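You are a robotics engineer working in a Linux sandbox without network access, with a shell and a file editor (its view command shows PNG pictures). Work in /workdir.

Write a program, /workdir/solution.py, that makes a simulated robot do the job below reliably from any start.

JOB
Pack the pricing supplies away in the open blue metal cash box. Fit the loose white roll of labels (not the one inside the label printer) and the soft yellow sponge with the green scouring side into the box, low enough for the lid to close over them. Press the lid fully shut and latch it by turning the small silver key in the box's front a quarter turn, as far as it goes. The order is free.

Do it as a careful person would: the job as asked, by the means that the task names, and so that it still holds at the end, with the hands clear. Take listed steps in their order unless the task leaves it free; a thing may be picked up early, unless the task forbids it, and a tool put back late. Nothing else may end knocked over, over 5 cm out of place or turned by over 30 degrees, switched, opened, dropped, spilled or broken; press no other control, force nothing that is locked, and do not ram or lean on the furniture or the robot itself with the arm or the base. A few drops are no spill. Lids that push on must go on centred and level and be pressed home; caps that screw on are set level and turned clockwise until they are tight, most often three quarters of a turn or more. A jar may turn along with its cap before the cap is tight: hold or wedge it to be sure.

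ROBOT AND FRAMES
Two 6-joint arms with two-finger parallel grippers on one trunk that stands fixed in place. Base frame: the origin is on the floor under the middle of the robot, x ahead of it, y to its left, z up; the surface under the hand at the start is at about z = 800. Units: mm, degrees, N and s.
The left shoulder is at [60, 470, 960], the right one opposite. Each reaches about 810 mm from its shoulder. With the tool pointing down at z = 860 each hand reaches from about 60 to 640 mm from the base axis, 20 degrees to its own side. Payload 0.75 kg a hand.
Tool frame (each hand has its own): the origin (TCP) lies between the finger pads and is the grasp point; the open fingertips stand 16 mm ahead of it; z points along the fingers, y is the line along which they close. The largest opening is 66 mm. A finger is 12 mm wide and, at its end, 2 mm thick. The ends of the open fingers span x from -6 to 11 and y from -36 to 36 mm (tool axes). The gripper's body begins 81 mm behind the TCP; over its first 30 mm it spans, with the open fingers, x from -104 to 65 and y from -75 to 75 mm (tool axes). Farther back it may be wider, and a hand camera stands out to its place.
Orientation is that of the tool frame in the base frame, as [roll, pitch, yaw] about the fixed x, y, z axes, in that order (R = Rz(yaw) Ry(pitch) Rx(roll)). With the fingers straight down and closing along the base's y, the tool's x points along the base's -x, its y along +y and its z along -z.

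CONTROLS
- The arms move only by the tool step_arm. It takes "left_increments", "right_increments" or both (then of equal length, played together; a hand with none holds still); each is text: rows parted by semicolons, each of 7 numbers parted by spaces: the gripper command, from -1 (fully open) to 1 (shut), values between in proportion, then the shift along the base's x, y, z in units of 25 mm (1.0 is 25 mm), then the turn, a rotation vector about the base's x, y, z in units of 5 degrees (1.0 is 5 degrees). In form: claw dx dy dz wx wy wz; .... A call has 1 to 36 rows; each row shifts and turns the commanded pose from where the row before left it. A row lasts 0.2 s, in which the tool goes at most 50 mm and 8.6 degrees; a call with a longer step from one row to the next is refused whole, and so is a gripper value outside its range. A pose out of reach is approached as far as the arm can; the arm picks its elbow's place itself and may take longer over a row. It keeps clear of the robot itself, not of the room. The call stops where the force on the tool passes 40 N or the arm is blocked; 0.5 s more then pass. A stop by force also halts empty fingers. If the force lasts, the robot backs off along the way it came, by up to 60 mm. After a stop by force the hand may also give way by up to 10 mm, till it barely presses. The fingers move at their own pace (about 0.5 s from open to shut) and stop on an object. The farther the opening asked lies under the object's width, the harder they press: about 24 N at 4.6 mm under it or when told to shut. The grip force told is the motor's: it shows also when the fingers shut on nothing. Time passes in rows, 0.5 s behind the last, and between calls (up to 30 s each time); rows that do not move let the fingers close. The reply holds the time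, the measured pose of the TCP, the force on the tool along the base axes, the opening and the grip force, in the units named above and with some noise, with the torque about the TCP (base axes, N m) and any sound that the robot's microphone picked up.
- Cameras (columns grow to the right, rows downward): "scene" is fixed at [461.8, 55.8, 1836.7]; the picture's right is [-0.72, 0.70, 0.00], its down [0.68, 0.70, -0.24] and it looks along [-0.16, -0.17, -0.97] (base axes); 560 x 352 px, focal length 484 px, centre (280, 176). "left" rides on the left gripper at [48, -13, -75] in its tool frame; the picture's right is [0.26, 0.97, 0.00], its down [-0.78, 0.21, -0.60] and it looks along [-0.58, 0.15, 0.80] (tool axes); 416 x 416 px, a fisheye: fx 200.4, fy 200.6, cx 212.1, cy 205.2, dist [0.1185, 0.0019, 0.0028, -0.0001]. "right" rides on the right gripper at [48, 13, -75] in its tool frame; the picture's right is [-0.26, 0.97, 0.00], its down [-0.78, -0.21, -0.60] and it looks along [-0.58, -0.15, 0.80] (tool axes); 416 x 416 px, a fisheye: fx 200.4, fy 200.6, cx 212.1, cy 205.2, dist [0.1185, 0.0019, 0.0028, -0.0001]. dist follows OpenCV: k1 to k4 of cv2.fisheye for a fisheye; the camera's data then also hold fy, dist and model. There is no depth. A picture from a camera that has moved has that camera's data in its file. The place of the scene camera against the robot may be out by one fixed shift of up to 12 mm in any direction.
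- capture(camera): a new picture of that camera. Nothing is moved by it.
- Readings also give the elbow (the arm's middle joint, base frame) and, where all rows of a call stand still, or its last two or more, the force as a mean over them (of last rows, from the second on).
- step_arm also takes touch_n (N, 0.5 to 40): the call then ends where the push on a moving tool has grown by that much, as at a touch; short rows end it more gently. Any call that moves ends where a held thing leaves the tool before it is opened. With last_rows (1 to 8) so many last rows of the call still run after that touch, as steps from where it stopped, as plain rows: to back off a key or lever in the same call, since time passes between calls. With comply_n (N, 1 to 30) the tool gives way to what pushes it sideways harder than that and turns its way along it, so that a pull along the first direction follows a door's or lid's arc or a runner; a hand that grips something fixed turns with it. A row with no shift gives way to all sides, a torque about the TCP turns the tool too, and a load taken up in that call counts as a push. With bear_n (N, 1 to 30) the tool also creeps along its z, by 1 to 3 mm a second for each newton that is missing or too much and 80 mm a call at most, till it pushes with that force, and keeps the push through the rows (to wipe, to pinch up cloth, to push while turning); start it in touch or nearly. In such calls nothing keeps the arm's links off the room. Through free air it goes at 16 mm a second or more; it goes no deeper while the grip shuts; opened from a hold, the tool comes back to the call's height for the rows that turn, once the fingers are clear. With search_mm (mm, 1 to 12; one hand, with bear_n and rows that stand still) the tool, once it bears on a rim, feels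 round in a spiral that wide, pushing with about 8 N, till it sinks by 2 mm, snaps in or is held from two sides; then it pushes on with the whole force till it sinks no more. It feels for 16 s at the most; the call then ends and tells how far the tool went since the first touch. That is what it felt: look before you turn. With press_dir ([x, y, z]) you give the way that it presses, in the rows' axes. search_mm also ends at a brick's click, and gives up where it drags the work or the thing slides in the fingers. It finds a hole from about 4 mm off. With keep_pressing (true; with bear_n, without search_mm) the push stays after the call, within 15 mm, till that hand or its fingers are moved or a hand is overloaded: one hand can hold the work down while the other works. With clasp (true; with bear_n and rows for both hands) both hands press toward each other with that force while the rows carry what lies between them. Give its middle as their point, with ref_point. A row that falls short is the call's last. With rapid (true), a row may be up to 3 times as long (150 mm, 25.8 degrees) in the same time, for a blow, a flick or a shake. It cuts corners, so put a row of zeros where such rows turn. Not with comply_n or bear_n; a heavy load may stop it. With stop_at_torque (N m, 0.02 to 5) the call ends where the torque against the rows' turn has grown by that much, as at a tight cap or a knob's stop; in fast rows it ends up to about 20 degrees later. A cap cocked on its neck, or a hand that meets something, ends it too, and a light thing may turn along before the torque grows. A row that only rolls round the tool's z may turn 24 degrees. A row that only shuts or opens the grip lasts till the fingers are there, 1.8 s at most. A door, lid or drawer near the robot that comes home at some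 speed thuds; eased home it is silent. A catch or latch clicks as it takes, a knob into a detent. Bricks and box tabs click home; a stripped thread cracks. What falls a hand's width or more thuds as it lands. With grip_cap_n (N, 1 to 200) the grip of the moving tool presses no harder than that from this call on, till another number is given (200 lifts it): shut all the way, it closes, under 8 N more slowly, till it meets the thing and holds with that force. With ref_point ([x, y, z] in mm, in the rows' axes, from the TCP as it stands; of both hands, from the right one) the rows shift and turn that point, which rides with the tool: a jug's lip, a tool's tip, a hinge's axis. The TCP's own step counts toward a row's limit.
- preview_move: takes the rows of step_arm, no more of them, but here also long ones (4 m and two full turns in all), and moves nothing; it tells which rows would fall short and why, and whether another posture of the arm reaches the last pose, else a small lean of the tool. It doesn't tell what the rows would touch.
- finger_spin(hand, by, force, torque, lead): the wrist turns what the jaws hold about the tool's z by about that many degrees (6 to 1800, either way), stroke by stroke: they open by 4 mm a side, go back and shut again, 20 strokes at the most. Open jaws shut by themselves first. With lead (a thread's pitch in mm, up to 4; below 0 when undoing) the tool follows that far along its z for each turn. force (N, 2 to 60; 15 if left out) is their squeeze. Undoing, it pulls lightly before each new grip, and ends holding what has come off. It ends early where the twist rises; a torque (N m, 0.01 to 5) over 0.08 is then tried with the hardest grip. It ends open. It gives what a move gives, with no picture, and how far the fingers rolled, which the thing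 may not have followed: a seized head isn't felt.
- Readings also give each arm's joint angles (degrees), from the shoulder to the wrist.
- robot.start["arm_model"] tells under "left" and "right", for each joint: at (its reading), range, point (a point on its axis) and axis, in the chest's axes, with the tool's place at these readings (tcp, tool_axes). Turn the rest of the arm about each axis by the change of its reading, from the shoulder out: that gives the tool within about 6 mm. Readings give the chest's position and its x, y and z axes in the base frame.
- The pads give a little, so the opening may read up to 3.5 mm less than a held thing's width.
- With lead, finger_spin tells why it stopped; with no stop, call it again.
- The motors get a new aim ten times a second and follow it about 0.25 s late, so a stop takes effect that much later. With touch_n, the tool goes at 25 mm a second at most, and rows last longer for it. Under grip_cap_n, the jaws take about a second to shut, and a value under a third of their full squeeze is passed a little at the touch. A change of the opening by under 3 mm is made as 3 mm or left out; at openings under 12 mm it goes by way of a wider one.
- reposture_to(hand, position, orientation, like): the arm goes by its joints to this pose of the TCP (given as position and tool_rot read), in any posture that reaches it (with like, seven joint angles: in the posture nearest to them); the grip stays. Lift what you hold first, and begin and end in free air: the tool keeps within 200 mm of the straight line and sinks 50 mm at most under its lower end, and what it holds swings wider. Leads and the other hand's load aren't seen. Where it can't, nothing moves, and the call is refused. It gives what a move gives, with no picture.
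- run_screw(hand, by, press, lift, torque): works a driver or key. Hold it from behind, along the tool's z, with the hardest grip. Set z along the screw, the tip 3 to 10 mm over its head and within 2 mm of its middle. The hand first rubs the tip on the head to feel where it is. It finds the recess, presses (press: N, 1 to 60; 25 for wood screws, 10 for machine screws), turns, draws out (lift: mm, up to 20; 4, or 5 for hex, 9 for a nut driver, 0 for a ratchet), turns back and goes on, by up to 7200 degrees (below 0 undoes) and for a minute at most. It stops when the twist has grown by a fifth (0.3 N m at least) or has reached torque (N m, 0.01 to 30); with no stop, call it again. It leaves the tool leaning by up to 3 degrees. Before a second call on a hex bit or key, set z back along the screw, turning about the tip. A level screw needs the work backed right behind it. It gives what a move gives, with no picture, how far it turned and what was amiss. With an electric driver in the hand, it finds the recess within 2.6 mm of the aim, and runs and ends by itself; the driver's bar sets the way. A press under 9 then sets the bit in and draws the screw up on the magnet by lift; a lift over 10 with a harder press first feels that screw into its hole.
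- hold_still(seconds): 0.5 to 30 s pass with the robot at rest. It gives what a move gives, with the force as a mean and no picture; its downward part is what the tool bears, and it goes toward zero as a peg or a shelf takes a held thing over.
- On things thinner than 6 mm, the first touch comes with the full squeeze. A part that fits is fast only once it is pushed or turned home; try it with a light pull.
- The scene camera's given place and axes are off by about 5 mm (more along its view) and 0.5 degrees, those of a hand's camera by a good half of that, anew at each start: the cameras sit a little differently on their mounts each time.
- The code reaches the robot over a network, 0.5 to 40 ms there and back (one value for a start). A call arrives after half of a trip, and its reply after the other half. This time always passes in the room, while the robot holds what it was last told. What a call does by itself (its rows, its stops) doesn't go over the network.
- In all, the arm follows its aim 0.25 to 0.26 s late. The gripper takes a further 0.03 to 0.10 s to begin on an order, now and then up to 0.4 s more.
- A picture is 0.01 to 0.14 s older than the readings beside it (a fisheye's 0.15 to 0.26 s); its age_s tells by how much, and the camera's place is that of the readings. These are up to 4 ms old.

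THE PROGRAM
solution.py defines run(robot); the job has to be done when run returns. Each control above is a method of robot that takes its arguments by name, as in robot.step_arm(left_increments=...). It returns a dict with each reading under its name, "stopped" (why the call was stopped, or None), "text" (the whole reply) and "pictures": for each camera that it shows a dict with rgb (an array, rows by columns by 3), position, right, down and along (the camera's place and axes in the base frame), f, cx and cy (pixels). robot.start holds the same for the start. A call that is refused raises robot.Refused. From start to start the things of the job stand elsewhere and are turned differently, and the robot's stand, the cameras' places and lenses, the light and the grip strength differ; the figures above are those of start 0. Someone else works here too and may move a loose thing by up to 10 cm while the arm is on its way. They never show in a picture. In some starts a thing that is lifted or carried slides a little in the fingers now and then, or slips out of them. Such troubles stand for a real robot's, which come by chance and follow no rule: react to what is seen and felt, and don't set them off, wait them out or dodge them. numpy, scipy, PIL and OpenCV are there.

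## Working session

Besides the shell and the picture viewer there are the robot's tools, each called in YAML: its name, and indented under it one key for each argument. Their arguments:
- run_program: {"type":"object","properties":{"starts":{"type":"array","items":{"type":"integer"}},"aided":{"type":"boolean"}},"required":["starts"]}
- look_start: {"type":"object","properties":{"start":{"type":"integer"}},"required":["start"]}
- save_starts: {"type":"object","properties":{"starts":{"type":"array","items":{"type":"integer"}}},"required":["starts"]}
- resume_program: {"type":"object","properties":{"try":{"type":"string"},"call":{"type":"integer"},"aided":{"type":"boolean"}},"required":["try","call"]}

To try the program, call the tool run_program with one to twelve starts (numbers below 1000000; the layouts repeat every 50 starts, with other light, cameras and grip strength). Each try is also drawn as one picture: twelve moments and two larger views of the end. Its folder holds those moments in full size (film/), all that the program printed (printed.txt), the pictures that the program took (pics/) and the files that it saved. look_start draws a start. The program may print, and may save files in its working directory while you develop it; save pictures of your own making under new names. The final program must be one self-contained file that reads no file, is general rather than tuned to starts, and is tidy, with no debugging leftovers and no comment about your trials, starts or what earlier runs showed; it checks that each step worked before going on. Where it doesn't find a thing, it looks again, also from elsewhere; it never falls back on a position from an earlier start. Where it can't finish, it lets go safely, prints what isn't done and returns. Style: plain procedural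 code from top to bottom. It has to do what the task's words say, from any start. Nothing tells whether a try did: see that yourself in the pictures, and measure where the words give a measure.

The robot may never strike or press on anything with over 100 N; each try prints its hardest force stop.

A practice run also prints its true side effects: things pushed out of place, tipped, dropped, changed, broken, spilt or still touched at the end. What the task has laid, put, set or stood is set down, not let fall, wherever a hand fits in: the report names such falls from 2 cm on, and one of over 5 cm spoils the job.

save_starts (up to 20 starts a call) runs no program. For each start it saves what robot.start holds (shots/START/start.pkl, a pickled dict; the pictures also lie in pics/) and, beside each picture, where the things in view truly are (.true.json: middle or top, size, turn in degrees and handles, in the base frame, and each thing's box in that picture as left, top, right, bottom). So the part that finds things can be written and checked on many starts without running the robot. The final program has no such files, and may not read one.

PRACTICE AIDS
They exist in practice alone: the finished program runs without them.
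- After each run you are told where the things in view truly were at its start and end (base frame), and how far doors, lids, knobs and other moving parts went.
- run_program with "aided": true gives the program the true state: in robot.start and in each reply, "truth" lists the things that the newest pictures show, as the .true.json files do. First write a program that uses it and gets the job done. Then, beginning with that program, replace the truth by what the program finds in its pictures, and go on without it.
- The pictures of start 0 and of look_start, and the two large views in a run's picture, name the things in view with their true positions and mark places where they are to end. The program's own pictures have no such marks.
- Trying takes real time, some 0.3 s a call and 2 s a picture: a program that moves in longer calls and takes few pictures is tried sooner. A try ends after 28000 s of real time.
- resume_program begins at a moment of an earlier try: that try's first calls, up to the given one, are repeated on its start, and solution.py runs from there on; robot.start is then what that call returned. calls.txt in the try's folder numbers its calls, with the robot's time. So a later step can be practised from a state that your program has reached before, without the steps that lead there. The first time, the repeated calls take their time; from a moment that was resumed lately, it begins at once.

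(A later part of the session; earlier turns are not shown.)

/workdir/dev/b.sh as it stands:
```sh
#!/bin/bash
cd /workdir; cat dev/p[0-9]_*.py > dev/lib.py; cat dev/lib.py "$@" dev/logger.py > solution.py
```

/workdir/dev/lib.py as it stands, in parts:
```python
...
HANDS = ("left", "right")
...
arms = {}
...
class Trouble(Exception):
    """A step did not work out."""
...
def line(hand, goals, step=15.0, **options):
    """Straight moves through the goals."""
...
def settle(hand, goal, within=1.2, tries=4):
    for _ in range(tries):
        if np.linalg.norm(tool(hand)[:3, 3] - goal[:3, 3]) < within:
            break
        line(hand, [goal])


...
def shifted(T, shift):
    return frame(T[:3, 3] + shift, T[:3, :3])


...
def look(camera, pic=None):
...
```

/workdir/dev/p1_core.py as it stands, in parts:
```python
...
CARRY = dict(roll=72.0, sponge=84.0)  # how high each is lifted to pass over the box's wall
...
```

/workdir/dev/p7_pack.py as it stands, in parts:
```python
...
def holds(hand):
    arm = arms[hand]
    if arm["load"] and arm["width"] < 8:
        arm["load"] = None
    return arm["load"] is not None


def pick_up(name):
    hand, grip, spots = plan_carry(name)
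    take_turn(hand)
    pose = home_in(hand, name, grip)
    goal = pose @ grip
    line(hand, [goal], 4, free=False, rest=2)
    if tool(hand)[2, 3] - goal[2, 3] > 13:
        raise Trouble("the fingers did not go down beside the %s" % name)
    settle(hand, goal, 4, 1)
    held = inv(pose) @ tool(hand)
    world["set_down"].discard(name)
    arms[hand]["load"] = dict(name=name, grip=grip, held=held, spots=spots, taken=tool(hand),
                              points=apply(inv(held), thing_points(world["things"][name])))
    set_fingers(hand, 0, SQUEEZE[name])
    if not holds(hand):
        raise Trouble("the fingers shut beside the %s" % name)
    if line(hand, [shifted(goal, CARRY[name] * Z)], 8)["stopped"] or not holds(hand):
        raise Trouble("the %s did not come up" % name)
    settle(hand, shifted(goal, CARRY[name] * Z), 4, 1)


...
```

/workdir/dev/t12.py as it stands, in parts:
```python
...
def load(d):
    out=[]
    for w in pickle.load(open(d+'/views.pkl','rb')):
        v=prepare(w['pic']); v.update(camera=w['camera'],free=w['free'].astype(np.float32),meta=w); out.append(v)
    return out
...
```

run_program:
  starts: [2,4,5,7,16,22]
  aided: true

```text
start 2: the program ran to its end; ended at 129 s after 61 calls; force stops 0; side effects: none; picture: runs/028_start2/film.png
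truly, at the start (base frame, mm): label roll middle [285.0, -427.0, 831.0], turned -98.0 degrees; cash box top [498.0, -91.0, 803.0], turned -86.0 degrees; sponge middle [311.0, 179.0, 816.0]; cash box lid middle [621.0, -82.0, 933.0], turned to 105.0 degrees (shut 0.0, open 105.0); cash box key middle [401.0, -93.0, 826.0], turned to -0.0 degrees (shut 0.0, open 90.0); rubber stamp middle [530.0, -380.0, 839.0], turned -90.0 degrees; cash box middle [490.0, -91.0, 828.0], turned -86.0 degrees; stock card middle [540.0, 120.0, 800.0], turned -90.0 degrees; ink pad middle [620.0, -290.0, 808.0], turned -90.0 degrees
truly, at the end (base frame, mm): label roll middle [285.0, -427.0, 831.0], turned -98.0 degrees; sponge middle [311.0, 179.0, 816.0]; cash box lid middle [492.0, -95.0, 876.0], turned to -0.0 degrees (shut 0.0, open 105.0); cash box key middle [406.0, -99.0, 832.0], turned to 90.0 degrees (shut 0.0, open 90.0); spray bottle middle [525.0, 480.0, 935.0], turned -70.0 degrees; rubber stamp middle [530.0, -380.0, 839.0], turned -90.0 degrees
truly, parts that move: cash box lid turns from 0 (shut) to 105 (open) degrees: 105 at the start, -0 to 105 on the way, -0 at the end; cash box key turns from 0 (shut) to 90 (open) degrees: -0 at the start, -0 to 90 on the way, 90 at the end; spray bottle trigger turns from 0 (shut) to 20 (open) degrees: -0 at the start, -0 to -0 on the way, -0 at the end

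start 4: the program ran to its end; ended at 126 s after 58 calls; force stops 0; side effects: none; picture: runs/028_start4/film.png
truly, at the start (base frame, mm): label roll middle [315.0, -258.0, 831.0], turned -150.0 degrees; cash box top [478.0, -100.0, 803.0], turned -90.0 degrees; sponge middle [472.0, 244.0, 816.0]; cash box lid middle [601.0, -100.0, 933.0], turned to 105.0 degrees (shut 0.0, open 105.0); cash box key middle [381.0, -96.0, 826.0], turned to -0.0 degrees (shut 0.0, open 90.0); cash box middle [470.0, -100.0, 828.0], turned -90.0 degrees; stock card middle [540.0, 120.0, 800.0], turned -90.0 degrees; rubber stamp middle [530.0, -380.0, 839.0], turned -90.0 degrees
truly, at the end (base frame, mm): label roll middle [315.0, -258.0, 831.0], turned -150.0 degrees; sponge middle [472.0, 244.0, 816.0]; cash box lid middle [467.0, -100.0, 876.0], turned to -0.0 degrees (shut 0.0, open 105.0); cash box key middle [380.0, -97.0, 832.0], turned to 90.0 degrees (shut 0.0, open 90.0); spray bottle trigger middle [513.0, 514.0, 1025.0], turned to -0.0 degrees (shut 0.0, open 20.0); spray bottle middle [525.0, 480.0, 935.0], turned -70.0 degrees; rubber stamp middle [530.0, -380.0, 839.0], turned -90.0 degrees
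truly, parts that move: cash box lid turns from 0 (shut) to 105 (open) degrees: 105 at the start, -0 to 105 on the way, -0 at the end; cash box key turns from 0 (shut) to 90 (open) degrees: -0 at the start, -0 to 90 on the way, 90 at the end; spray bottle trigger turns from 0 (shut) to 20 (open) degrees: -0 at the start, -0 to -0 on the way, -0 at the end

start 5: the program ran to its end; ended at 122 s after 57 calls; force stops 0; side effects: none; picture: runs/028_start5/film.png
truly, at the start (base frame, mm): label roll middle [265.0, -284.0, 831.0], turned 159.0 degrees; cash box top [478.0, 0.0, 803.0], turned -90.0 degrees; sponge middle [423.0, 337.0, 816.0]; cash box lid middle [601.0, 0.0, 933.0], turned to 105.0 degrees (shut 0.0, open 105.0); cash box key middle [381.0, 4.0, 826.0], turned to -0.0 degrees (shut 0.0, open 90.0); cash box middle [471.0, 0.0, 828.0], turned -90.0 degrees; stock card middle [540.0, 220.0, 800.0], turned -90.0 degrees; rubber stamp middle [530.0, -280.0, 839.0], turned -90.0 degrees
truly, at the end (base frame, mm): label roll middle [265.0, -284.0, 831.0], turned 159.0 degrees; sponge middle [423.0, 337.0, 816.0]; cash box lid middle [468.0, -1.0, 876.0], turned to -0.0 degrees (shut 0.0, open 105.0); cash box key middle [382.0, 1.0, 832.0], turned to 90.0 degrees (shut 0.0, open 90.0); spray bottle middle [525.0, 580.0, 935.0], turned -70.0 degrees; rubber stamp middle [530.0, -280.0, 839.0], turned -90.0 degrees; measuring jug middle [530.0, -660.0, 872.0], turned 10.0 degrees; stock card middle [540.0, 220.0, 800.0], turned -90.0 degrees; print key middle [612.0, -516.0, 852.0], slid to -0.0 (shut 0.0, open 3.0)
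truly, parts that move: cash box lid turns from 0 (shut) to 105 (open) degrees: 105 at the start, -0 to 105 on the way, -0 at the end; cash box key turns from 0 (shut) to 90 (open) degrees: -0 at the start, -0 to 90 on the way, 90 at the end; spray bottle trigger turns from 0 (shut) to 20 (open) degrees: -0 at the start, -0 to -0 on the way, -0 at the end; print key slides from 0 (shut) to 3 (open) mm: -0 at the start, -0 to -0 on the way, -0 at the end

start 7: the program ran to its end; ended at 123 s after 57 calls; force stops 0; side effects: none; picture: runs/028_start7/film.png
truly, at the start (base frame, mm): label roll middle [394.0, -129.0, 831.0], turned -174.0 degrees; cash box top [528.0, 50.0, 803.0], turned -90.0 degrees; sponge middle [506.0, 380.0, 816.0]; cash box lid middle [651.0, 50.0, 933.0], turned to 105.0 degrees (shut 0.0, open 105.0); cash box key middle [431.0, 54.0, 826.0], turned to -0.0 degrees (shut 0.0, open 90.0); cash box middle [521.0, 50.0, 828.0], turned -90.0 degrees
truly, at the end (base frame, mm): label roll middle [394.0, -129.0, 831.0], turned -174.0 degrees; sponge middle [506.0, 380.0, 816.0]; cash box lid middle [517.0, 50.0, 876.0], turned to -0.0 degrees (shut 0.0, open 105.0); cash box key middle [431.0, 52.0, 832.0], turned to 90.0 degrees (shut 0.0, open 90.0); measuring jug middle [580.0, -610.0, 872.0], turned 10.0 degrees; spray bottle middle [575.0, 630.0, 935.0], turned -70.0 degrees
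truly, parts that move: cash box lid turns from 0 (shut) to 105 (open) degrees: 105 at the start, -0 to 105 on the way, -0 at the end; cash box key turns from 0 (shut) to 90 (open) degrees: -0 at the start, -0 to 90 on the way, 90 at the end; spray bottle trigger turns from 0 (shut) to 20 (open) degrees: -0 at the start, -0 to -0 on the way, -0 at the end

start 16: the program ran to its end; ended at 124 s after 58 calls; force stops 0; side effects: none; picture: runs/028_start16/film.png
truly, at the start (base frame, mm): label roll middle [348.0, -234.0, 831.0], turned -113.0 degrees; cash box top [526.0, 104.0, 803.0], turned -90.0 degrees; sponge middle [278.0, 273.0, 816.0]; cash box lid middle [649.0, 105.0, 933.0], turned to 105.0 degrees (shut 0.0, open 105.0); cash box key middle [429.0, 108.0, 826.0], turned to -0.0 degrees (shut 0.0, open 90.0); rubber stamp middle [530.0, -180.0, 839.0], turned -90.0 degrees; cash box middle [519.0, 104.0, 828.0], turned -90.0 degrees; stock card middle [540.0, 320.0, 800.0], turned -90.0 degrees
truly, at the end (base frame, mm): label roll middle [348.0, -234.0, 831.0], turned -113.0 degrees; sponge middle [278.0, 273.0, 816.0]; cash box lid middle [514.0, 105.0, 876.0], turned to -0.0 degrees (shut 0.0, open 105.0); cash box key middle [427.0, 107.0, 832.0], turned to 90.0 degrees (shut 0.0, open 90.0); measuring jug middle [530.0, -560.0, 872.0], turned 10.0 degrees; stock card middle [540.0, 320.0, 800.0], turned -90.0 degrees; power slider middle [601.0, -479.0, 856.0], slid to 0.0 (shut 0.0, open 16.0); print key middle [612.0, -416.0, 852.0], slid to -0.0 (shut 0.0, open 3.0); clear key middle [612.0, -448.0, 852.0], slid to -0.0 (shut 0.0, open 3.0); spray bottle middle [525.0, 680.0, 935.0], turned -70.0 degrees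; rubber stamp middle [530.0, -180.0, 839.0], turned -90.0 degrees
truly, parts that move: cash box lid turns from 0 (shut) to 105 (open) degrees: 105 at the start, -0 to 105 on the way, -0 at the end; cash box key turns from 0 (shut) to 90 (open) degrees: -0 at the start, -0 to 90 on the way, 90 at the end; print key slides from 0 (shut) to 3 (open) mm: -0 at the start, -0 to -0 on the way, -0 at the end; clear key slides from 0 (shut) to 3 (open) mm: -0 at the start, -0 to -0 on the way, -0 at the end; power slider slides from 0 (shut) to 16 (open) mm: 0 at the start, 0 to 0 on the way, 0 at the end; spray bottle trigger turns from 0 (shut) to 20 (open) degrees: -0 at the start, -0 to -0 on the way, -0 at the end; label station lid turns from 0 (shut) to 105 (open) degrees: -0 at the start, -0 to -0 on the way, -0 at the end

start 22: the program ran to its end; ended at 125 s after 58 calls; force stops 0; side effects: none; picture: runs/028_start22/film.png
truly, at the start (base frame, mm): label roll middle [424.0, -252.0, 831.0], turned 44.0 degrees; cash box top [565.0, 126.0, 803.0], turned -93.0 degrees; sponge middle [379.0, 261.0, 816.0]; cash box lid middle [688.0, 119.0, 933.0], turned to 105.0 degrees (shut 0.0, open 105.0); cash box key middle [468.0, 135.0, 826.0], turned to -0.0 degrees (shut 0.0, open 90.0); measuring jug middle [530.0, -560.0, 872.0], turned 10.0 degrees; power slider middle [601.0, -479.0, 856.0], slid to 0.0 (shut 0.0, open 16.0); clear key middle [612.0, -448.0, 852.0], slid to -0.0 (shut 0.0, open 3.0); print key middle [612.0, -416.0, 852.0], slid to -0.0 (shut 0.0, open 3.0)
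truly, at the end (base frame, mm): label roll middle [424.0, -252.0, 831.0], turned 44.0 degrees; sponge middle [379.0, 261.0, 816.0]; cash box lid middle [554.0, 124.0, 876.0], turned to -0.0 degrees (shut 0.0, open 105.0); cash box key middle [468.0, 132.0, 832.0], turned to 90.0 degrees (shut 0.0, open 90.0); measuring jug middle [530.0, -560.0, 872.0], turned 10.0 degrees; stock card middle [540.0, 320.0, 800.0], turned -90.0 degrees; spray bottle trigger middle [512.0, 714.0, 1025.0], turned to -0.0 degrees (shut 0.0, open 20.0); power slider middle [601.0, -479.0, 856.0], slid to 0.0 (shut 0.0, open 16.0); print key middle [612.0, -416.0, 852.0], slid to -0.0 (shut 0.0, open 3.0); clear key middle [612.0, -448.0, 852.0], slid to -0.0 (shut 0.0, open 3.0); rubber stamp middle [530.0, -180.0, 839.0], turned -90.0 degrees; spray bottle middle [525.0, 680.0, 935.0], turned -70.0 degrees
truly, parts that move: cash box lid turns from 0 (shut) to 105 (open) degrees: 105 at the start, -0 to 105 on the way, -0 at the end; cash box key turns from 0 (shut) to 90 (open) degrees: -0 at the start, -0 to 90 on the way, 90 at the end; power slider slides from 0 (shut) to 16 (open) mm: 0 at the start, 0 to 0 on the way, 0 at the end; clear key slides from 0 (shut) to 3 (open) mm: -0 at the start, -0 to -0 on the way, -0 at the end; print key slides from 0 (shut) to 3 (open) mm: -0 at the start, -0 to -0 on the way, -0 at the end; spray bottle trigger turns from 0 (shut) to 20 (open) degrees: -0 at the start, -0 to -0 on the way, -0 at the end; label station lid turns from 0 (shut) to 105 (open) degrees: -0 at the start, -0 to -0 on the way, -0 at the end
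```

```bash
cd /workdir; python3 dev/s.py 028; for s in 2 4 5 7 16 22; do sed -n '/> twist_key/,$p' runs/028_start$s/trace.txt | grep -E "line|fingers"| head -2 | cut -c1-170; done; python3 - <<'E'
import pickle
L=pickle.load(open('/workdir/runs/025_start18/log.pkl','rb'))
for i in range(82,88):
    n,k,r=L[i]; print(i,n,[ (a,b) for a,b in k.items() if 'incr' not in a], r['clock'], r['right_width'], r['right_grasp_force'], list(r['pictures']) if 'pictures' in r else '')
    print([ (t['centre'],t.get('corners')) for t in r.get('truth',[]) if t['name']=='sponge'])
E
```

```text
028_start2 #35thud K0/-0.0 (l,(36,-10,1)) K91/90.0  t=129 cpu 4 R(285,-427,831) S(311,179,816) B(495,-94,828) L-0.0 K90.0
028_start4 #36thud #42nobox K0/-0.0 (l,(36,-10,1)) K90/90.0  t=126 cpu 4 R(315,-258,831) S(472,244,816) B(470,-100,828) L-0.0 K90.0
028_start5 #35thud K0/-0.0 (l,(36,0,1)) K90/90.0  t=122 cpu 3 R(265,-284,831) S(423,337,816) B(471,-1,828) L-0.0 K90.0
028_start7 #35thud K-1/-0.0 (l,(36,0,1)) K90/90.0  t=123 cpu 3 R(394,-129,831) S(506,380,816) B(520,50,828) L-0.0 K90.0
028_start16 #35thud #42nobox K0/-0.0 (l,(36,0,1)) K90/90.0  t=124 cpu 4 R(348,-234,831) S(278,273,816) B(517,105,828) L-0.0 K90.0
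028_start22 #35thud #42nobox K-1/-0.0 (l,(36,0,1)) K90/90.0  t=125 cpu 3 R(424,-252,831) S(379,261,816) B(558,123,828) L-0.0 K90.0
    #54 fingers left 0 15 -> 4.4 16.6
    #55 line left p [367.4 -99.9 835.7] err [-4.2 -3.4  2.4] rot [0.2 1.2 0.4] q [ 75.  61.  48. -56.  61.  -3.] F [-4.1  2.   7.2] w 7.3 g 14.8
    #51 fingers left 0 15 -> 4.7 16.0
    #52 line left p [350.2 -99.4 835. ] err [-2.4 -0.6  1.3] rot [-0.8  2.   1.1] q [ 76.  56.  57. -57.  56.  -1.] F [-6.7 24.3  4.5] w 12.0 g 15.9
    #50 fingers left 0 15 -> 2.6 14.2
    #51 line left p [357.5  -1.4 834.8] err [ 0.2 -1.8  1.4] rot [-1.1  1.4  1.3] q [ 75.  44.  82. -66.  57.  12.] F [-5.9 17.4  7. ] w 13.3 g 16.5
    #50 fingers left 0 15 -> 2.5 16.9
    #51 line left p [409.1  44.3 835. ] err [-0.6 -1.   1.8] rot [-1.   1.6  1.2] q [ 67.  40.  91. -73.  51.  12.] F [-6.7 13.2  5.7] w 13.3 g 17.4
    #51 fingers left 0 15 -> 2.5 14.3
    #52 line left p [405.7 100.3 835.1] err [-1.2 -1.8  1.5] rot [-1.2  1.4  0.4] q [ 62.  33. 105. -75.  48.  25.] F [-3.7  6.2  3. ] w 13.3 g 15.6
    #51 fingers left 0 15 -> 2.3 16.6
    #52 line left p [446.4 125.1 834.2] err [-2.   0.2  1.3] rot [-0.9  1.4  1.2] q [ 56.  32. 107. -89.  42.  21.] F [-8.8 11.9  5.3] w 11.6 g 16.5
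82 step_arm [] 142.7 66.0 0.1 []
[([269.0, -61.0, 816.0], [[308.0, -99.0, 817.0], [290.0, -11.0, 829.0], [231.0, -23.0, 829.0], [249.0, -111.0, 829.0]])]
83 step_arm [('grip_cap_n', 6)] 146.4 30.7 3.5 []
[([270.0, -62.0, 816.0], [[305.0, -102.0, 803.0], [288.0, -11.0, 829.0], [230.0, -28.0, 829.0], [251.0, -111.0, 819.0]])]
84 step_arm [] 150.0 29.9 3.7 []
[([267.0, -72.0, 876.0], [[311.0, -99.0, 895.0], [269.0, -30.0, 844.0], [219.0, -51.0, 862.0], [263.0, -112.0, 907.0]])]
85 step_arm [] 150.9 27.8 3.3 []
[([262.0, -74.0, 870.0], [[306.0, -100.0, 888.0], [264.0, -32.0, 838.0], [214.0, -54.0, 857.0], [259.0, -113.0, 901.0]])]
86 step_arm [] 156.7 0.0 25.5 []
[([521.0, 20.0, 820.0], [[574.0, 13.0, 833.0], [507.0, 72.0, 833.0], [468.0, 28.0, 833.0], [535.0, -32.0, 819.0]])]
87 step_arm [('grip_cap_n', 6)] 157.8 0.0 25.9 []
[([521.0, 20.0, 820.0], [[574.0, 13.0, 833.0], [507.0, 72.0, 833.0], [468.0, 28.0, 833.0], [535.0, -32.0, 819.0]])]
```

```bash
cd /workdir/dev; python3 - <<'E'
s=open('p7_pack.py').read()
s=s.replace('''    if line(hand, [shifted(goal, CARRY[name] * Z)], 8)["stopped"] or not holds(hand):
        raise Trouble("the %s did not come up" % name)
    settle(hand, shifted(goal, CARRY[name] * Z), 4, 1)
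''','''    stopped = line(hand, [shifted(goal, CARRY[name] * Z)], 8)["stopped"]
    if not stopped:
        settle(hand, shifted(goal, CARRY[name] * Z), 4, 1)
    if stopped or not holds(hand):
        raise Trouble("the %s did not come up" % name)
''')
open('p7_pack.py','w').write(s)
E
cat > e13.py <<'E'
_pu=pick_up; _sf0=set_fingers
def set_fingers(hand,width,force=200):
    _sf0(hand,width,force)
    if arms[hand]['load'] and width==0: look(hand)
def pick_up(name):
    _pu(name)
    for h in HANDS:
        if arms[h]['load']: look(h)
E
./b.sh dev/e13.py
```

```text
(no output)
```

run_program:
  starts: [18,1,3,6,8,9,10,12,13,14,15,17]
  aided: true

```text
start 18: the program crashed; ended at 66 s after 41 calls; force stops 0; side effects: roll is still touched; picture: runs/029_start18/film.png
truly, at the start (base frame, mm): label roll middle [371.0, -166.0, 831.0], turned 2.0 degrees; cash box top [528.0, -50.0, 803.0], turned -90.0 degrees; sponge middle [313.0, 192.0, 816.0]; cash box lid middle [651.0, -50.0, 933.0], turned to 105.0 degrees (shut 0.0, open 105.0); cash box key middle [431.0, -46.0, 826.0], turned to -0.0 degrees (shut 0.0, open 90.0); cash box middle [521.0, -50.0, 828.0], turned -90.0 degrees; rubber stamp middle [580.0, -330.0, 839.0], turned -90.0 degrees
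truly, at the end (base frame, mm): label roll middle [372.0, -166.0, 831.0], turned 3.0 degrees; cash box top [528.0, -50.0, 803.0], turned -90.0 degrees; sponge middle [313.0, 192.0, 816.0]; cash box lid middle [651.0, -50.0, 933.0], turned to 105.0 degrees (shut 0.0, open 105.0); cash box key middle [431.0, -46.0, 826.0], turned to -0.0 degrees (shut 0.0, open 90.0); cash box middle [521.0, -50.0, 828.0], turned -90.0 degrees; rubber stamp middle [580.0, -330.0, 839.0], turned -90.0 degrees; ink pad middle [670.0, -240.0, 808.0], turned -90.0 degrees; spray bottle middle [575.0, 530.0, 935.0], turned -70.0 degrees; stock card middle [590.0, 170.0, 800.0], turned -90.0 degrees
truly, parts that move: cash box lid turns from 0 (shut) to 105 (open) degrees: 105 at the start, 105 to 105 on the way, 105 at the end; cash box key turns from 0 (shut) to 90 (open) degrees: -0 at the start, -0 to -0 on the way, -0 at the end; spray bottle trigger turns from 0 (shut) to 20 (open) degrees: -0 at the start, -0 to -0 on the way, -0 at the end
Traceback (most recent call last):
  File "solution.py", line 1436, in run
    try: _run(_Rob(robot))
         ~~~~^^^^^^^^^^^^^
  File "solution.py", line 1353, in run
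    attempt(*steps[0][1:])
    ~~~~~~~^^^^^^^^^^^^^^^
  File "solution.py", line 1334, in attempt
    return step(*arguments)
  File "solution.py", line 1413, in g
    try: r=f(*a,**k)
           ~^^^^^^^^
  File "solution.py", line 1139, in pack
    pick_up(name)
    ~~~~~~~^^^^^^
  File "solution.py", line 1413, in g
    try: r=f(*a,**k)
           ~^^^^^^^^
  File "solution.py", line 1366, in pick_up
    _pu(name)
    ~~~^^^^^^
  File "solution.py", line 1097, in pick_up
    set_fingers(hand, 0, SQUEEZE[name])
    ~~~~~~~~~~~^^^^^^^^^^^^^^^^^^^^^^^^
  File "solution.py", line 1430, in set_fingers
    if width<60: dbg('fingers',hand,width,force,'->',arms[hand]['width'],_LOG[-1][2][hand+'_grasp_force'])
                                                                         ~~~~~~~~~~~^^^^^^^^^^^^^^^^^^^^^
KeyError: 'right_grasp_force'

start 1: the program crashed; ended at 66 s after 41 calls; force stops 0; side effects: roll is still touched; picture: runs/029_start1/film.png
truly, at the start (base frame, mm): label roll middle [454.0, -204.0, 831.0], turned -111.0 degrees; cash box top [478.0, 0.0, 803.0], turned -90.0 degrees; sponge middle [396.0, 205.0, 816.0]; cash box lid middle [601.0, 0.0, 933.0], turned to 105.0 degrees (shut 0.0, open 105.0); cash box key middle [381.0, 4.0, 826.0], turned to -0.0 degrees (shut 0.0, open 90.0); cash box middle [471.0, 0.0, 828.0], turned -90.0 degrees; rubber stamp middle [530.0, -280.0, 839.0], turned -90.0 degrees; stock card middle [540.0, 220.0, 800.0], turned -90.0 degrees
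truly, at the end (base frame, mm): label roll middle [454.0, -205.0, 831.0], turned -110.0 degrees; cash box top [478.0, 0.0, 803.0], turned -90.0 degrees; sponge middle [396.0, 205.0, 816.0]; cash box lid middle [601.0, 0.0, 933.0], turned to 105.0 degrees (shut 0.0, open 105.0); cash box key middle [381.0, 4.0, 826.0], turned to -0.0 degrees (shut 0.0, open 90.0); rubber stamp middle [530.0, -280.0, 839.0], turned -90.0 degrees; ink pad middle [620.0, -190.0, 808.0], turned -90.0 degrees; cash box middle [471.0, 0.0, 828.0], turned -90.0 degrees; label station lid middle [710.0, -435.0, 885.0], turned to -0.0 degrees (shut 0.0, open 105.0); print key middle [612.0, -516.0, 852.0], slid to -0.0 (shut 0.0, open 3.0); clear key middle [612.0, -548.0, 852.0], slid to -0.0 (shut 0.0, open 3.0); spray bottle middle [525.0, 580.0, 935.0], turned -70.0 degrees; label station middle [670.0, -490.0, 902.0], turned -90.0 degrees; marker cap middle [856.0, -165.0, 809.0], turned -179.0 degrees; marker pen middle [856.0, -113.0, 809.0], turned -179.0 degrees; blank price card middle [784.0, 49.0, 800.0], turned -86.0 degrees
truly, parts that move: cash box lid turns from 0 (shut) to 105 (open) degrees: 105 at the start, 105 to 105 on the way, 105 at the end; cash box key turns from 0 (shut) to 90 (open) degrees: -0 at the start, -0 to -0 on the way, -0 at the end; spray bottle trigger turns from 0 (shut) to 20 (open) degrees: -0 at the start, -0 to -0 on the way, -0 at the end; label station lid turns from 0 (shut) to 105 (open) degrees: -0 at the start, -0 to -0 on the way, -0 at the end; print key slides from 0 (shut) to 3 (open) mm: -0 at the start, -0 to -0 on the way, -0 at the end; clear key slides from 0 (shut) to 3 (open) mm: -0 at the start, -0 to -0 on the way, -0 at the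 end; power slider slides from 0 (shut) to 16 (open) mm: 0 at the start, 0 to 0 on the way, 0 at the end
Traceback (most recent call last):
  File "solution.py", line 1436, in run
    try: _run(_Rob(robot))
         ~~~~^^^^^^^^^^^^^
  File "solution.py", line 1353, in run
    attempt(*steps[0][1:])
    ~~~~~~~^^^^^^^^^^^^^^^
  File "solution.py", line 1334, in attempt
    return step(*arguments)
  File "solution.py", line 1413, in g
    try: r=f(*a,**k)
           ~^^^^^^^^
  File "solution.py", line 1139, in pack
    pick_up(name)
    ~~~~~~~^^^^^^
  File "solution.py", line 1413, in g
    try: r=f(*a,**k)
           ~^^^^^^^^
  File "solution.py", line 1366, in pick_up
    _pu(name)
    ~~~^^^^^^
  File "solution.py", line 1097, in pick_up
    set_fingers(hand, 0, SQUEEZE[name])
    ~~~~~~~~~~~^^^^^^^^^^^^^^^^^^^^^^^^
  File "solution.py", line 1430, in set_fingers
    if width<60: dbg('fingers',hand,width,force,'->',arms[hand]['width'],_LOG[-1][2][hand+'_grasp_force'])
                                                                         ~~~~~~~~~~~^^^^^^^^^^^^^^^^^^^^^
KeyError: 'right_grasp_force'

start 3: the program crashed; ended at 69 s after 43 calls; force stops 0; side effects: roll is still touched; picture: runs/029_start3/film.png
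truly, at the start (base frame, mm): label roll middle [446.0, -361.0, 831.0], turned 164.0 degrees; cash box top [478.0, 0.0, 803.0], turned -90.0 degrees; sponge middle [263.0, 238.0, 816.0]; cash box lid middle [601.0, 0.0, 933.0], turned to 105.0 degrees (shut 0.0, open 105.0); cash box key middle [381.0, 4.0, 826.0], turned to -0.0 degrees (shut 0.0, open 90.0); cash box middle [471.0, 0.0, 828.0], turned -90.0 degrees; rubber stamp middle [530.0, -280.0, 839.0], turned -90.0 degrees; stock card middle [540.0, 220.0, 800.0], turned -90.0 degrees
truly, at the end (base frame, mm): label roll middle [446.0, -361.0, 831.0], turned 165.0 degrees; cash box top [478.0, 0.0, 803.0], turned -90.0 degrees; sponge middle [263.0, 238.0, 816.0]; cash box lid middle [601.0, 0.0, 933.0], turned to 105.0 degrees (shut 0.0, open 105.0); cash box key middle [381.0, 4.0, 826.0], turned to -0.0 degrees (shut 0.0, open 90.0); rubber stamp middle [530.0, -280.0, 839.0], turned -90.0 degrees; print key middle [612.0, -516.0, 852.0], slid to -0.0 (shut 0.0, open 3.0); ink pad middle [620.0, -190.0, 808.0], turned -90.0 degrees; clear key middle [612.0, -548.0, 852.0], slid to -0.0 (shut 0.0, open 3.0); power slider middle [601.0, -579.0, 856.0], slid to 0.0 (shut 0.0, open 16.0); label station lid middle [710.0, -435.0, 885.0], turned to -0.0 degrees (shut 0.0, open 105.0); label station middle [670.0, -490.0, 902.0], turned -90.0 degrees; measuring jug middle [530.0, -660.0, 872.0], turned 10.0 degrees; cash box middle [471.0, 0.0, 828.0], turned -90.0 degrees; stock card middle [540.0, 220.0, 800.0], turned -90.0 degrees
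truly, parts that move: cash box lid turns from 0 (shut) to 105 (open) degrees: 105 at the start, 105 to 105 on the way, 105 at the end; cash box key turns from 0 (shut) to 90 (open) degrees: -0 at the start, -0 to -0 on the way, -0 at the end; spray bottle trigger turns from 0 (shut) to 20 (open) degrees: -0 at the start, -0 to -0 on the way, -0 at the end; print key slides from 0 (shut) to 3 (open) mm: -0 at the start, -0 to -0 on the way, -0 at the end; clear key slides from 0 (shut) to 3 (open) mm: -0 at the start, -0 to -0 on the way, -0 at the end; power slider slides from 0 (shut) to 16 (open) mm: 0 at the start, 0 to 0 on the way, 0 at the end; label station lid turns from 0 (shut) to 105 (open) degrees: -0 at the start, -0 to -0 on the way, -0 at the end
Traceback (most recent call last):
  File "solution.py", line 1436, in run
    try: _run(_Rob(robot))
         ~~~~^^^^^^^^^^^^^
  File "solution.py", line 1353, in run
    attempt(*steps[0][1:])
    ~~~~~~~^^^^^^^^^^^^^^^
  File "solution.py", line 1334, in attempt
    return step(*arguments)
  File "solution.py", line 1413, in g
    try: r=f(*a,**k)
           ~^^^^^^^^
  File "solution.py", line 1139, in pack
    pick_up(name)
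    ~~~~~~~^^^^^^
  File "solution.py", line 1413, in g
    try: r=f(*a,**k)
           ~^^^^^^^^
  File "solution.py", line 1366, in pick_up
    _pu(name)
    ~~~^^^^^^
  File "solution.py", line 1097, in pick_up
    set_fingers(hand, 0, SQUEEZE[name])
    ~~~~~~~~~~~^^^^^^^^^^^^^^^^^^^^^^^^
  File "solution.py", line 1430, in set_fingers
    if width<60: dbg('fingers',hand,width,force,'->',arms[hand]['width'],_LOG[-1][2][hand+'_grasp_force'])
                                                                         ~~~~~~~~~~~^^^^^^^^^^^^^^^^^^^^^
KeyError: 'right_grasp_force'

start 6: the program crashed; ended at 68 s after 44 calls; force stops 0; side effects: roll is still touched; picture: runs/029_start6/film.png
truly, at the start (base frame, mm): label roll middle [416.0, -423.0, 831.0], turned -10.0 degrees; cash box top [478.0, -50.0, 803.0], turned -90.0 degrees; sponge middle [383.0, 215.0, 816.0]; cash box lid middle [601.0, -50.0, 933.0], turned to 105.0 degrees (shut 0.0, open 105.0); cash box key middle [381.0, -46.0, 826.0], turned to -0.0 degrees (shut 0.0, open 90.0); cash box middle [471.0, -50.0, 828.0], turned -90.0 degrees; rubber stamp middle [530.0, -330.0, 839.0], turned -90.0 degrees; stock card middle [540.0, 170.0, 800.0], turned -90.0 degrees; ink pad middle [620.0, -240.0, 808.0], turned -90.0 degrees
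truly, at the end (base frame, mm): label roll middle [416.0, -425.0, 831.0], turned -11.0 degrees; cash box top [478.0, -50.0, 803.0], turned -90.0 degrees; sponge middle [383.0, 215.0, 816.0]; cash box lid middle [601.0, -50.0, 933.0], turned to 105.0 degrees (shut 0.0, open 105.0); cash box key middle [381.0, -46.0, 826.0], turned to -0.0 degrees (shut 0.0, open 90.0); rubber stamp middle [530.0, -330.0, 839.0], turned -90.0 degrees; print key middle [612.0, -566.0, 852.0], slid to -0.0 (shut 0.0, open 3.0); clear key middle [612.0, -598.0, 852.0], slid to -0.0 (shut 0.0, open 3.0); ink pad middle [620.0, -240.0, 808.0], turned -90.0 degrees; power slider middle [601.0, -629.0, 856.0], slid to 0.0 (shut 0.0, open 16.0); label station lid middle [710.0, -485.0, 885.0], turned to -0.0 degrees (shut 0.0, open 105.0); measuring jug middle [530.0, -710.0, 872.0], turned 10.0 degrees; label station middle [670.0, -540.0, 902.0], turned -90.0 degrees; cash box middle [471.0, -50.0, 828.0], turned -90.0 degrees
truly, parts that move: cash box lid turns from 0 (shut) to 105 (open) degrees: 105 at the start, 105 to 105 on the way, 105 at the end; cash box key turns from 0 (shut) to 90 (open) degrees: -0 at the start, -0 to -0 on the way, -0 at the end; spray bottle trigger turns from 0 (shut) to 20 (open) degrees: -0 at the start, -0 to -0 on the way, -0 at the end; print key slides from 0 (shut) to 3 (open) mm: -0 at the start, -0 to -0 on the way, -0 at the end; clear key slides from 0 (shut) to 3 (open) mm: -0 at the start, -0 to -0 on the way, -0 at the end; power slider slides from 0 (shut) to 16 (open) mm: 0 at the start, 0 to 0 on the way, 0 at the end; label station lid turns from 0 (shut) to 105 (open) degrees: -0 at the start, -0 to -0 on the way, -0 at the end
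Traceback (most recent call last):
  File "solution.py", line 1436, in run
    try: _run(_Rob(robot))
         ~~~~^^^^^^^^^^^^^
  File "solution.py", line 1353, in run
    attempt(*steps[0][1:])
    ~~~~~~~^^^^^^^^^^^^^^^
  File "solution.py", line 1334, in attempt
    return step(*arguments)
  File "solution.py", line 1413, in g
    try: r=f(*a,**k)
           ~^^^^^^^^
  File "solution.py", line 1139, in pack
    pick_up(name)
    ~~~~~~~^^^^^^
  File "solution.py", line 1413, in g
    try: r=f(*a,**k)
           ~^^^^^^^^
  File "solution.py", line 1366, in pick_up
    _pu(name)
    ~~~^^^^^^
  File "solution.py", line 1097, in pick_up
    set_fingers(hand, 0, SQUEEZE[name])
    ~~~~~~~~~~~^^^^^^^^^^^^^^^^^^^^^^^^
  File "solution.py", line 1430, in set_fingers
    if width<60: dbg('fingers',hand,width,force,'->',arms[hand]['width'],_LOG[-1][2][hand+'_grasp_force'])
                                                                         ~~~~~~~~~~~^^^^^^^^^^^^^^^^^^^^^
KeyError: 'right_grasp_force'

start 8: the program crashed; ended at 68 s after 44 calls; force stops 0; side effects: roll is still touched; picture: runs/029_start8/film.png
truly, at the start (base frame, mm): label roll middle [372.0, -304.0, 831.0], turned 126.0 degrees; cash box top [478.0, 0.0, 803.0], turned -90.0 degrees; sponge middle [480.0, 340.0, 816.0]; cash box lid middle [601.0, 0.0, 933.0], turned to 105.0 degrees (shut 0.0, open 105.0); cash box key middle [381.0, 4.0, 826.0], turned to -0.0 degrees (shut 0.0, open 90.0); cash box middle [471.0, 0.0, 828.0], turned -90.0 degrees; stock card middle [540.0, 220.0, 800.0], turned -90.0 degrees; rubber stamp middle [530.0, -280.0, 839.0], turned -90.0 degrees
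truly, at the end (base frame, mm): label roll middle [372.0, -304.0, 831.0], turned 126.0 degrees; cash box top [478.0, 0.0, 803.0], turned -90.0 degrees; sponge middle [480.0, 340.0, 816.0]; cash box lid middle [601.0, 0.0, 933.0], turned to 105.0 degrees (shut 0.0, open 105.0); cash box key middle [381.0, 4.0, 826.0], turned to -0.0 degrees (shut 0.0, open 90.0); rubber stamp middle [530.0, -280.0, 839.0], turned -90.0 degrees; ink pad middle [620.0, -190.0, 808.0], turned -90.0 degrees; print key middle [612.0, -516.0, 852.0], slid to -0.0 (shut 0.0, open 3.0); cash box middle [471.0, 0.0, 828.0], turned -90.0 degrees; spray bottle trigger middle [513.0, 614.0, 1025.0], turned to -0.0 degrees (shut 0.0, open 20.0); clear key middle [612.0, -548.0, 852.0], slid to -0.0 (shut 0.0, open 3.0); power slider middle [601.0, -579.0, 856.0], slid to 0.0 (shut 0.0, open 16.0); label station lid middle [710.0, -435.0, 885.0], turned to -0.0 degrees (shut 0.0, open 105.0); spray bottle middle [525.0, 580.0, 935.0], turned -70.0 degrees; label station middle [670.0, -490.0, 902.0], turned -90.0 degrees; measuring jug middle [530.0, -660.0, 872.0], turned 10.0 degrees
truly, parts that move: cash box lid turns from 0 (shut) to 105 (open) degrees: 105 at the start, 105 to 105 on the way, 105 at the end; cash box key turns from 0 (shut) to 90 (open) degrees: -0 at the start, -0 to -0 on the way, -0 at the end; spray bottle trigger turns from 0 (shut) to 20 (open) degrees: -0 at the start, -0 to -0 on the way, -0 at the end; print key slides from 0 (shut) to 3 (open) mm: -0 at the start, -0 to -0 on the way, -0 at the end; clear key slides from 0 (shut) to 3 (open) mm: -0 at the start, -0 to -0 on the way, -0 at the end; label station lid turns from 0 (shut) to 105 (open) degrees: -0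 at the start, -0 to -0 on the way, -0 at the end; power slider slides from 0 (shut) to 16 (open) mm: 0 at the start, 0 to 0 on the way, 0 at the end
Traceback (most recent call last):
  File "solution.py", line 1436, in run
    try: _run(_Rob(robot))
         ~~~~^^^^^^^^^^^^^
  File "solution.py", line 1353, in run
    attempt(*steps[0][1:])
    ~~~~~~~^^^^^^^^^^^^^^^
  File "solution.py", line 1334, in attempt
    return step(*arguments)
  File "solution.py", line 1413, in g
    try: r=f(*a,**k)
           ~^^^^^^^^
  File "solution.py", line 1139, in pack
    pick_up(name)
    ~~~~~~~^^^^^^
  File "solution.py", line 1413, in g
    try: r=f(*a,**k)
           ~^^^^^^^^
  File "solution.py", line 1366, in pick_up
    _pu(name)
    ~~~^^^^^^
  File "solution.py", line 1097, in pick_up
    set_fingers(hand, 0, SQUEEZE[name])
    ~~~~~~~~~~~^^^^^^^^^^^^^^^^^^^^^^^^
  File "solution.py", line 1430, in set_fingers
    if width<60: dbg('fingers',hand,width,force,'->',arms[hand]['width'],_LOG[-1][2][hand+'_grasp_force'])
                                                                         ~~~~~~~~~~~^^^^^^^^^^^^^^^^^^^^^
KeyError: 'right_grasp_force'

start 9: the program crashed; ended at 66 s after 41 calls; force stops 0; side effects: roll is still touched; picture: runs/029_start9/film.png
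truly, at the start (base frame, mm): label roll middle [365.0, -287.0, 831.0], turned 55.0 degrees; cash box top [478.0, 0.0, 803.0], turned -90.0 degrees; sponge middle [341.0, 252.0, 816.0]; cash box lid middle [601.0, 0.0, 933.0], turned to 105.0 degrees (shut 0.0, open 105.0); cash box key middle [381.0, 4.0, 826.0], turned to -0.0 degrees (shut 0.0, open 90.0); cash box middle [471.0, 0.0, 828.0], turned -90.0 degrees; rubber stamp middle [530.0, -280.0, 839.0], turned -90.0 degrees; stock card middle [540.0, 220.0, 800.0], turned -90.0 degrees
truly, at the end (base frame, mm): label roll middle [366.0, -290.0, 831.0], turned 55.0 degrees; cash box top [478.0, 0.0, 803.0], turned -90.0 degrees; sponge middle [341.0, 252.0, 816.0]; cash box lid middle [601.0, 0.0, 933.0], turned to 105.0 degrees (shut 0.0, open 105.0); cash box key middle [381.0, 4.0, 826.0], turned to -0.0 degrees (shut 0.0, open 90.0); rubber stamp middle [530.0, -280.0, 839.0], turned -90.0 degrees; ink pad middle [620.0, -190.0, 808.0], turned -90.0 degrees; cash box middle [471.0, 0.0, 828.0], turned -90.0 degrees; print key middle [612.0, -516.0, 852.0], slid to -0.0 (shut 0.0, open 3.0); clear key middle [612.0, -548.0, 852.0], slid to -0.0 (shut 0.0, open 3.0); power slider middle [601.0, -579.0, 856.0], slid to 0.0 (shut 0.0, open 16.0); label station lid middle [710.0, -435.0, 885.0], turned to -0.0 degrees (shut 0.0, open 105.0); label station middle [670.0, -490.0, 902.0], turned -90.0 degrees; measuring jug middle [530.0, -660.0, 872.0], turned 10.0 degrees; stock card middle [540.0, 220.0, 800.0], turned -90.0 degrees
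truly, parts that move: cash box lid turns from 0 (shut) to 105 (open) degrees: 105 at the start, 105 to 105 on the way, 105 at the end; cash box key turns from 0 (shut) to 90 (open) degrees: -0 at the start, -0 to -0 on the way, -0 at the end; print key slides from 0 (shut) to 3 (open) mm: -0 at the start, -0 to -0 on the way, -0 at the end; spray bottle trigger turns from 0 (shut) to 20 (open) degrees: -0 at the start, -0 to -0 on the way, -0 at the end; clear key slides from 0 (shut) to 3 (open) mm: -0 at the start, -0 to -0 on the way, -0 at the end; power slider slides from 0 (shut) to 16 (open) mm: 0 at the start, 0 to 0 on the way, 0 at the end; label station lid turns from 0 (shut) to 105 (open) degrees: -0 at the start, -0 to -0 on the way, -0 at the end
Traceback (most recent call last):
  File "solution.py", line 1436, in run
    try: _run(_Rob(robot))
         ~~~~^^^^^^^^^^^^^
  File "solution.py", line 1353, in run
    attempt(*steps[0][1:])
    ~~~~~~~^^^^^^^^^^^^^^^
  File "solution.py", line 1334, in attempt
    return step(*arguments)
  File "solution.py", line 1413, in g
    try: r=f(*a,**k)
           ~^^^^^^^^
  File "solution.py", line 1139, in pack
    pick_up(name)
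    ~~~~~~~^^^^^^
  File "solution.py", line 1413, in g
    try: r=f(*a,**k)
           ~^^^^^^^^
  File "solution.py", line 1366, in pick_up
    _pu(name)
    ~~~^^^^^^
  File "solution.py", line 1097, in pick_up
    set_fingers(hand, 0, SQUEEZE[name])
    ~~~~~~~~~~~^^^^^^^^^^^^^^^^^^^^^^^^
  File "solution.py", line 1430, in set_fingers
    if width<60: dbg('fingers',hand,width,force,'->',arms[hand]['width'],_LOG[-1][2][hand+'_grasp_force'])
                                                                         ~~~~~~~~~~~^^^^^^^^^^^^^^^^^^^^^
KeyError: 'right_grasp_force'

start 10: the program crashed; ended at 64 s after 40 calls; force stops 0; side effects: roll is still touched; picture: runs/029_start10/film.png
truly, at the start (base frame, mm): label roll middle [410.0, -290.0, 831.0], turned -36.0 degrees; cash box top [478.0, 0.0, 803.0], turned -90.0 degrees; sponge middle [266.0, 290.0, 816.0]; cash box lid middle [601.0, 0.0, 933.0], turned to 105.0 degrees (shut 0.0, open 105.0); cash box key middle [381.0, 4.0, 826.0], turned to -0.0 degrees (shut 0.0, open 90.0); cash box middle [471.0, 0.0, 828.0], turned -90.0 degrees; rubber stamp middle [530.0, -280.0, 839.0], turned -90.0 degrees; stock card middle [540.0, 220.0, 800.0], turned -90.0 degrees
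truly, at the end (base frame, mm): label roll middle [410.0, -290.0, 831.0], turned -36.0 degrees; cash box top [478.0, 0.0, 803.0], turned -90.0 degrees; sponge middle [266.0, 290.0, 816.0]; cash box lid middle [601.0, 0.0, 933.0], turned to 105.0 degrees (shut 0.0, open 105.0); cash box key middle [381.0, 4.0, 826.0], turned to -0.0 degrees (shut 0.0, open 90.0); rubber stamp middle [530.0, -280.0, 839.0], turned -90.0 degrees; ink pad middle [620.0, -190.0, 808.0], turned -90.0 degrees; cash box middle [471.0, 0.0, 828.0], turned -90.0 degrees; label station lid middle [710.0, -435.0, 885.0], turned to -0.0 degrees (shut 0.0, open 105.0); power slider middle [601.0, -579.0, 856.0], slid to 0.0 (shut 0.0, open 16.0); label station middle [670.0, -490.0, 902.0], turned -90.0 degrees; spray bottle middle [525.0, 580.0, 935.0], turned -70.0 degrees; measuring jug middle [530.0, -660.0, 872.0], turned 10.0 degrees; stock card middle [540.0, 220.0, 800.0], turned -90.0 degrees
truly, parts that move: cash box lid turns from 0 (shut) to 105 (open) degrees: 105 at the start, 105 to 105 on the way, 105 at the end; cash box key turns from 0 (shut) to 90 (open) degrees: -0 at the start, -0 to -0 on the way, -0 at the end; spray bottle trigger turns from 0 (shut) to 20 (open) degrees: -0 at the start, -0 to -0 on the way, -0 at the end; label station lid turns from 0 (shut) to 105 (open) degrees: -0 at the start, -0 to -0 on the way, -0 at the end; print key slides from 0 (shut) to 3 (open) mm: -0 at the start, -0 to -0 on the way, -0 at the end; clear key slides from 0 (shut) to 3 (open) mm: -0 at the start, -0 to -0 on the way, -0 at the end; power slider slides from 0 (shut) to 16 (open) mm: 0 at the start, 0 to 0 on the way, 0 at the end
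Traceback (most recent call last):
  File "solution.py", line 1436, in run
    try: _run(_Rob(robot))
         ~~~~^^^^^^^^^^^^^
  File "solution.py", line 1353, in run
    attempt(*steps[0][1:])
    ~~~~~~~^^^^^^^^^^^^^^^
  File "solution.py", line 1334, in attempt
    return step(*arguments)
  File "solution.py", line 1413, in g
    try: r=f(*a,**k)
           ~^^^^^^^^
  File "solution.py", line 1139, in pack
    pick_up(name)
    ~~~~~~~^^^^^^
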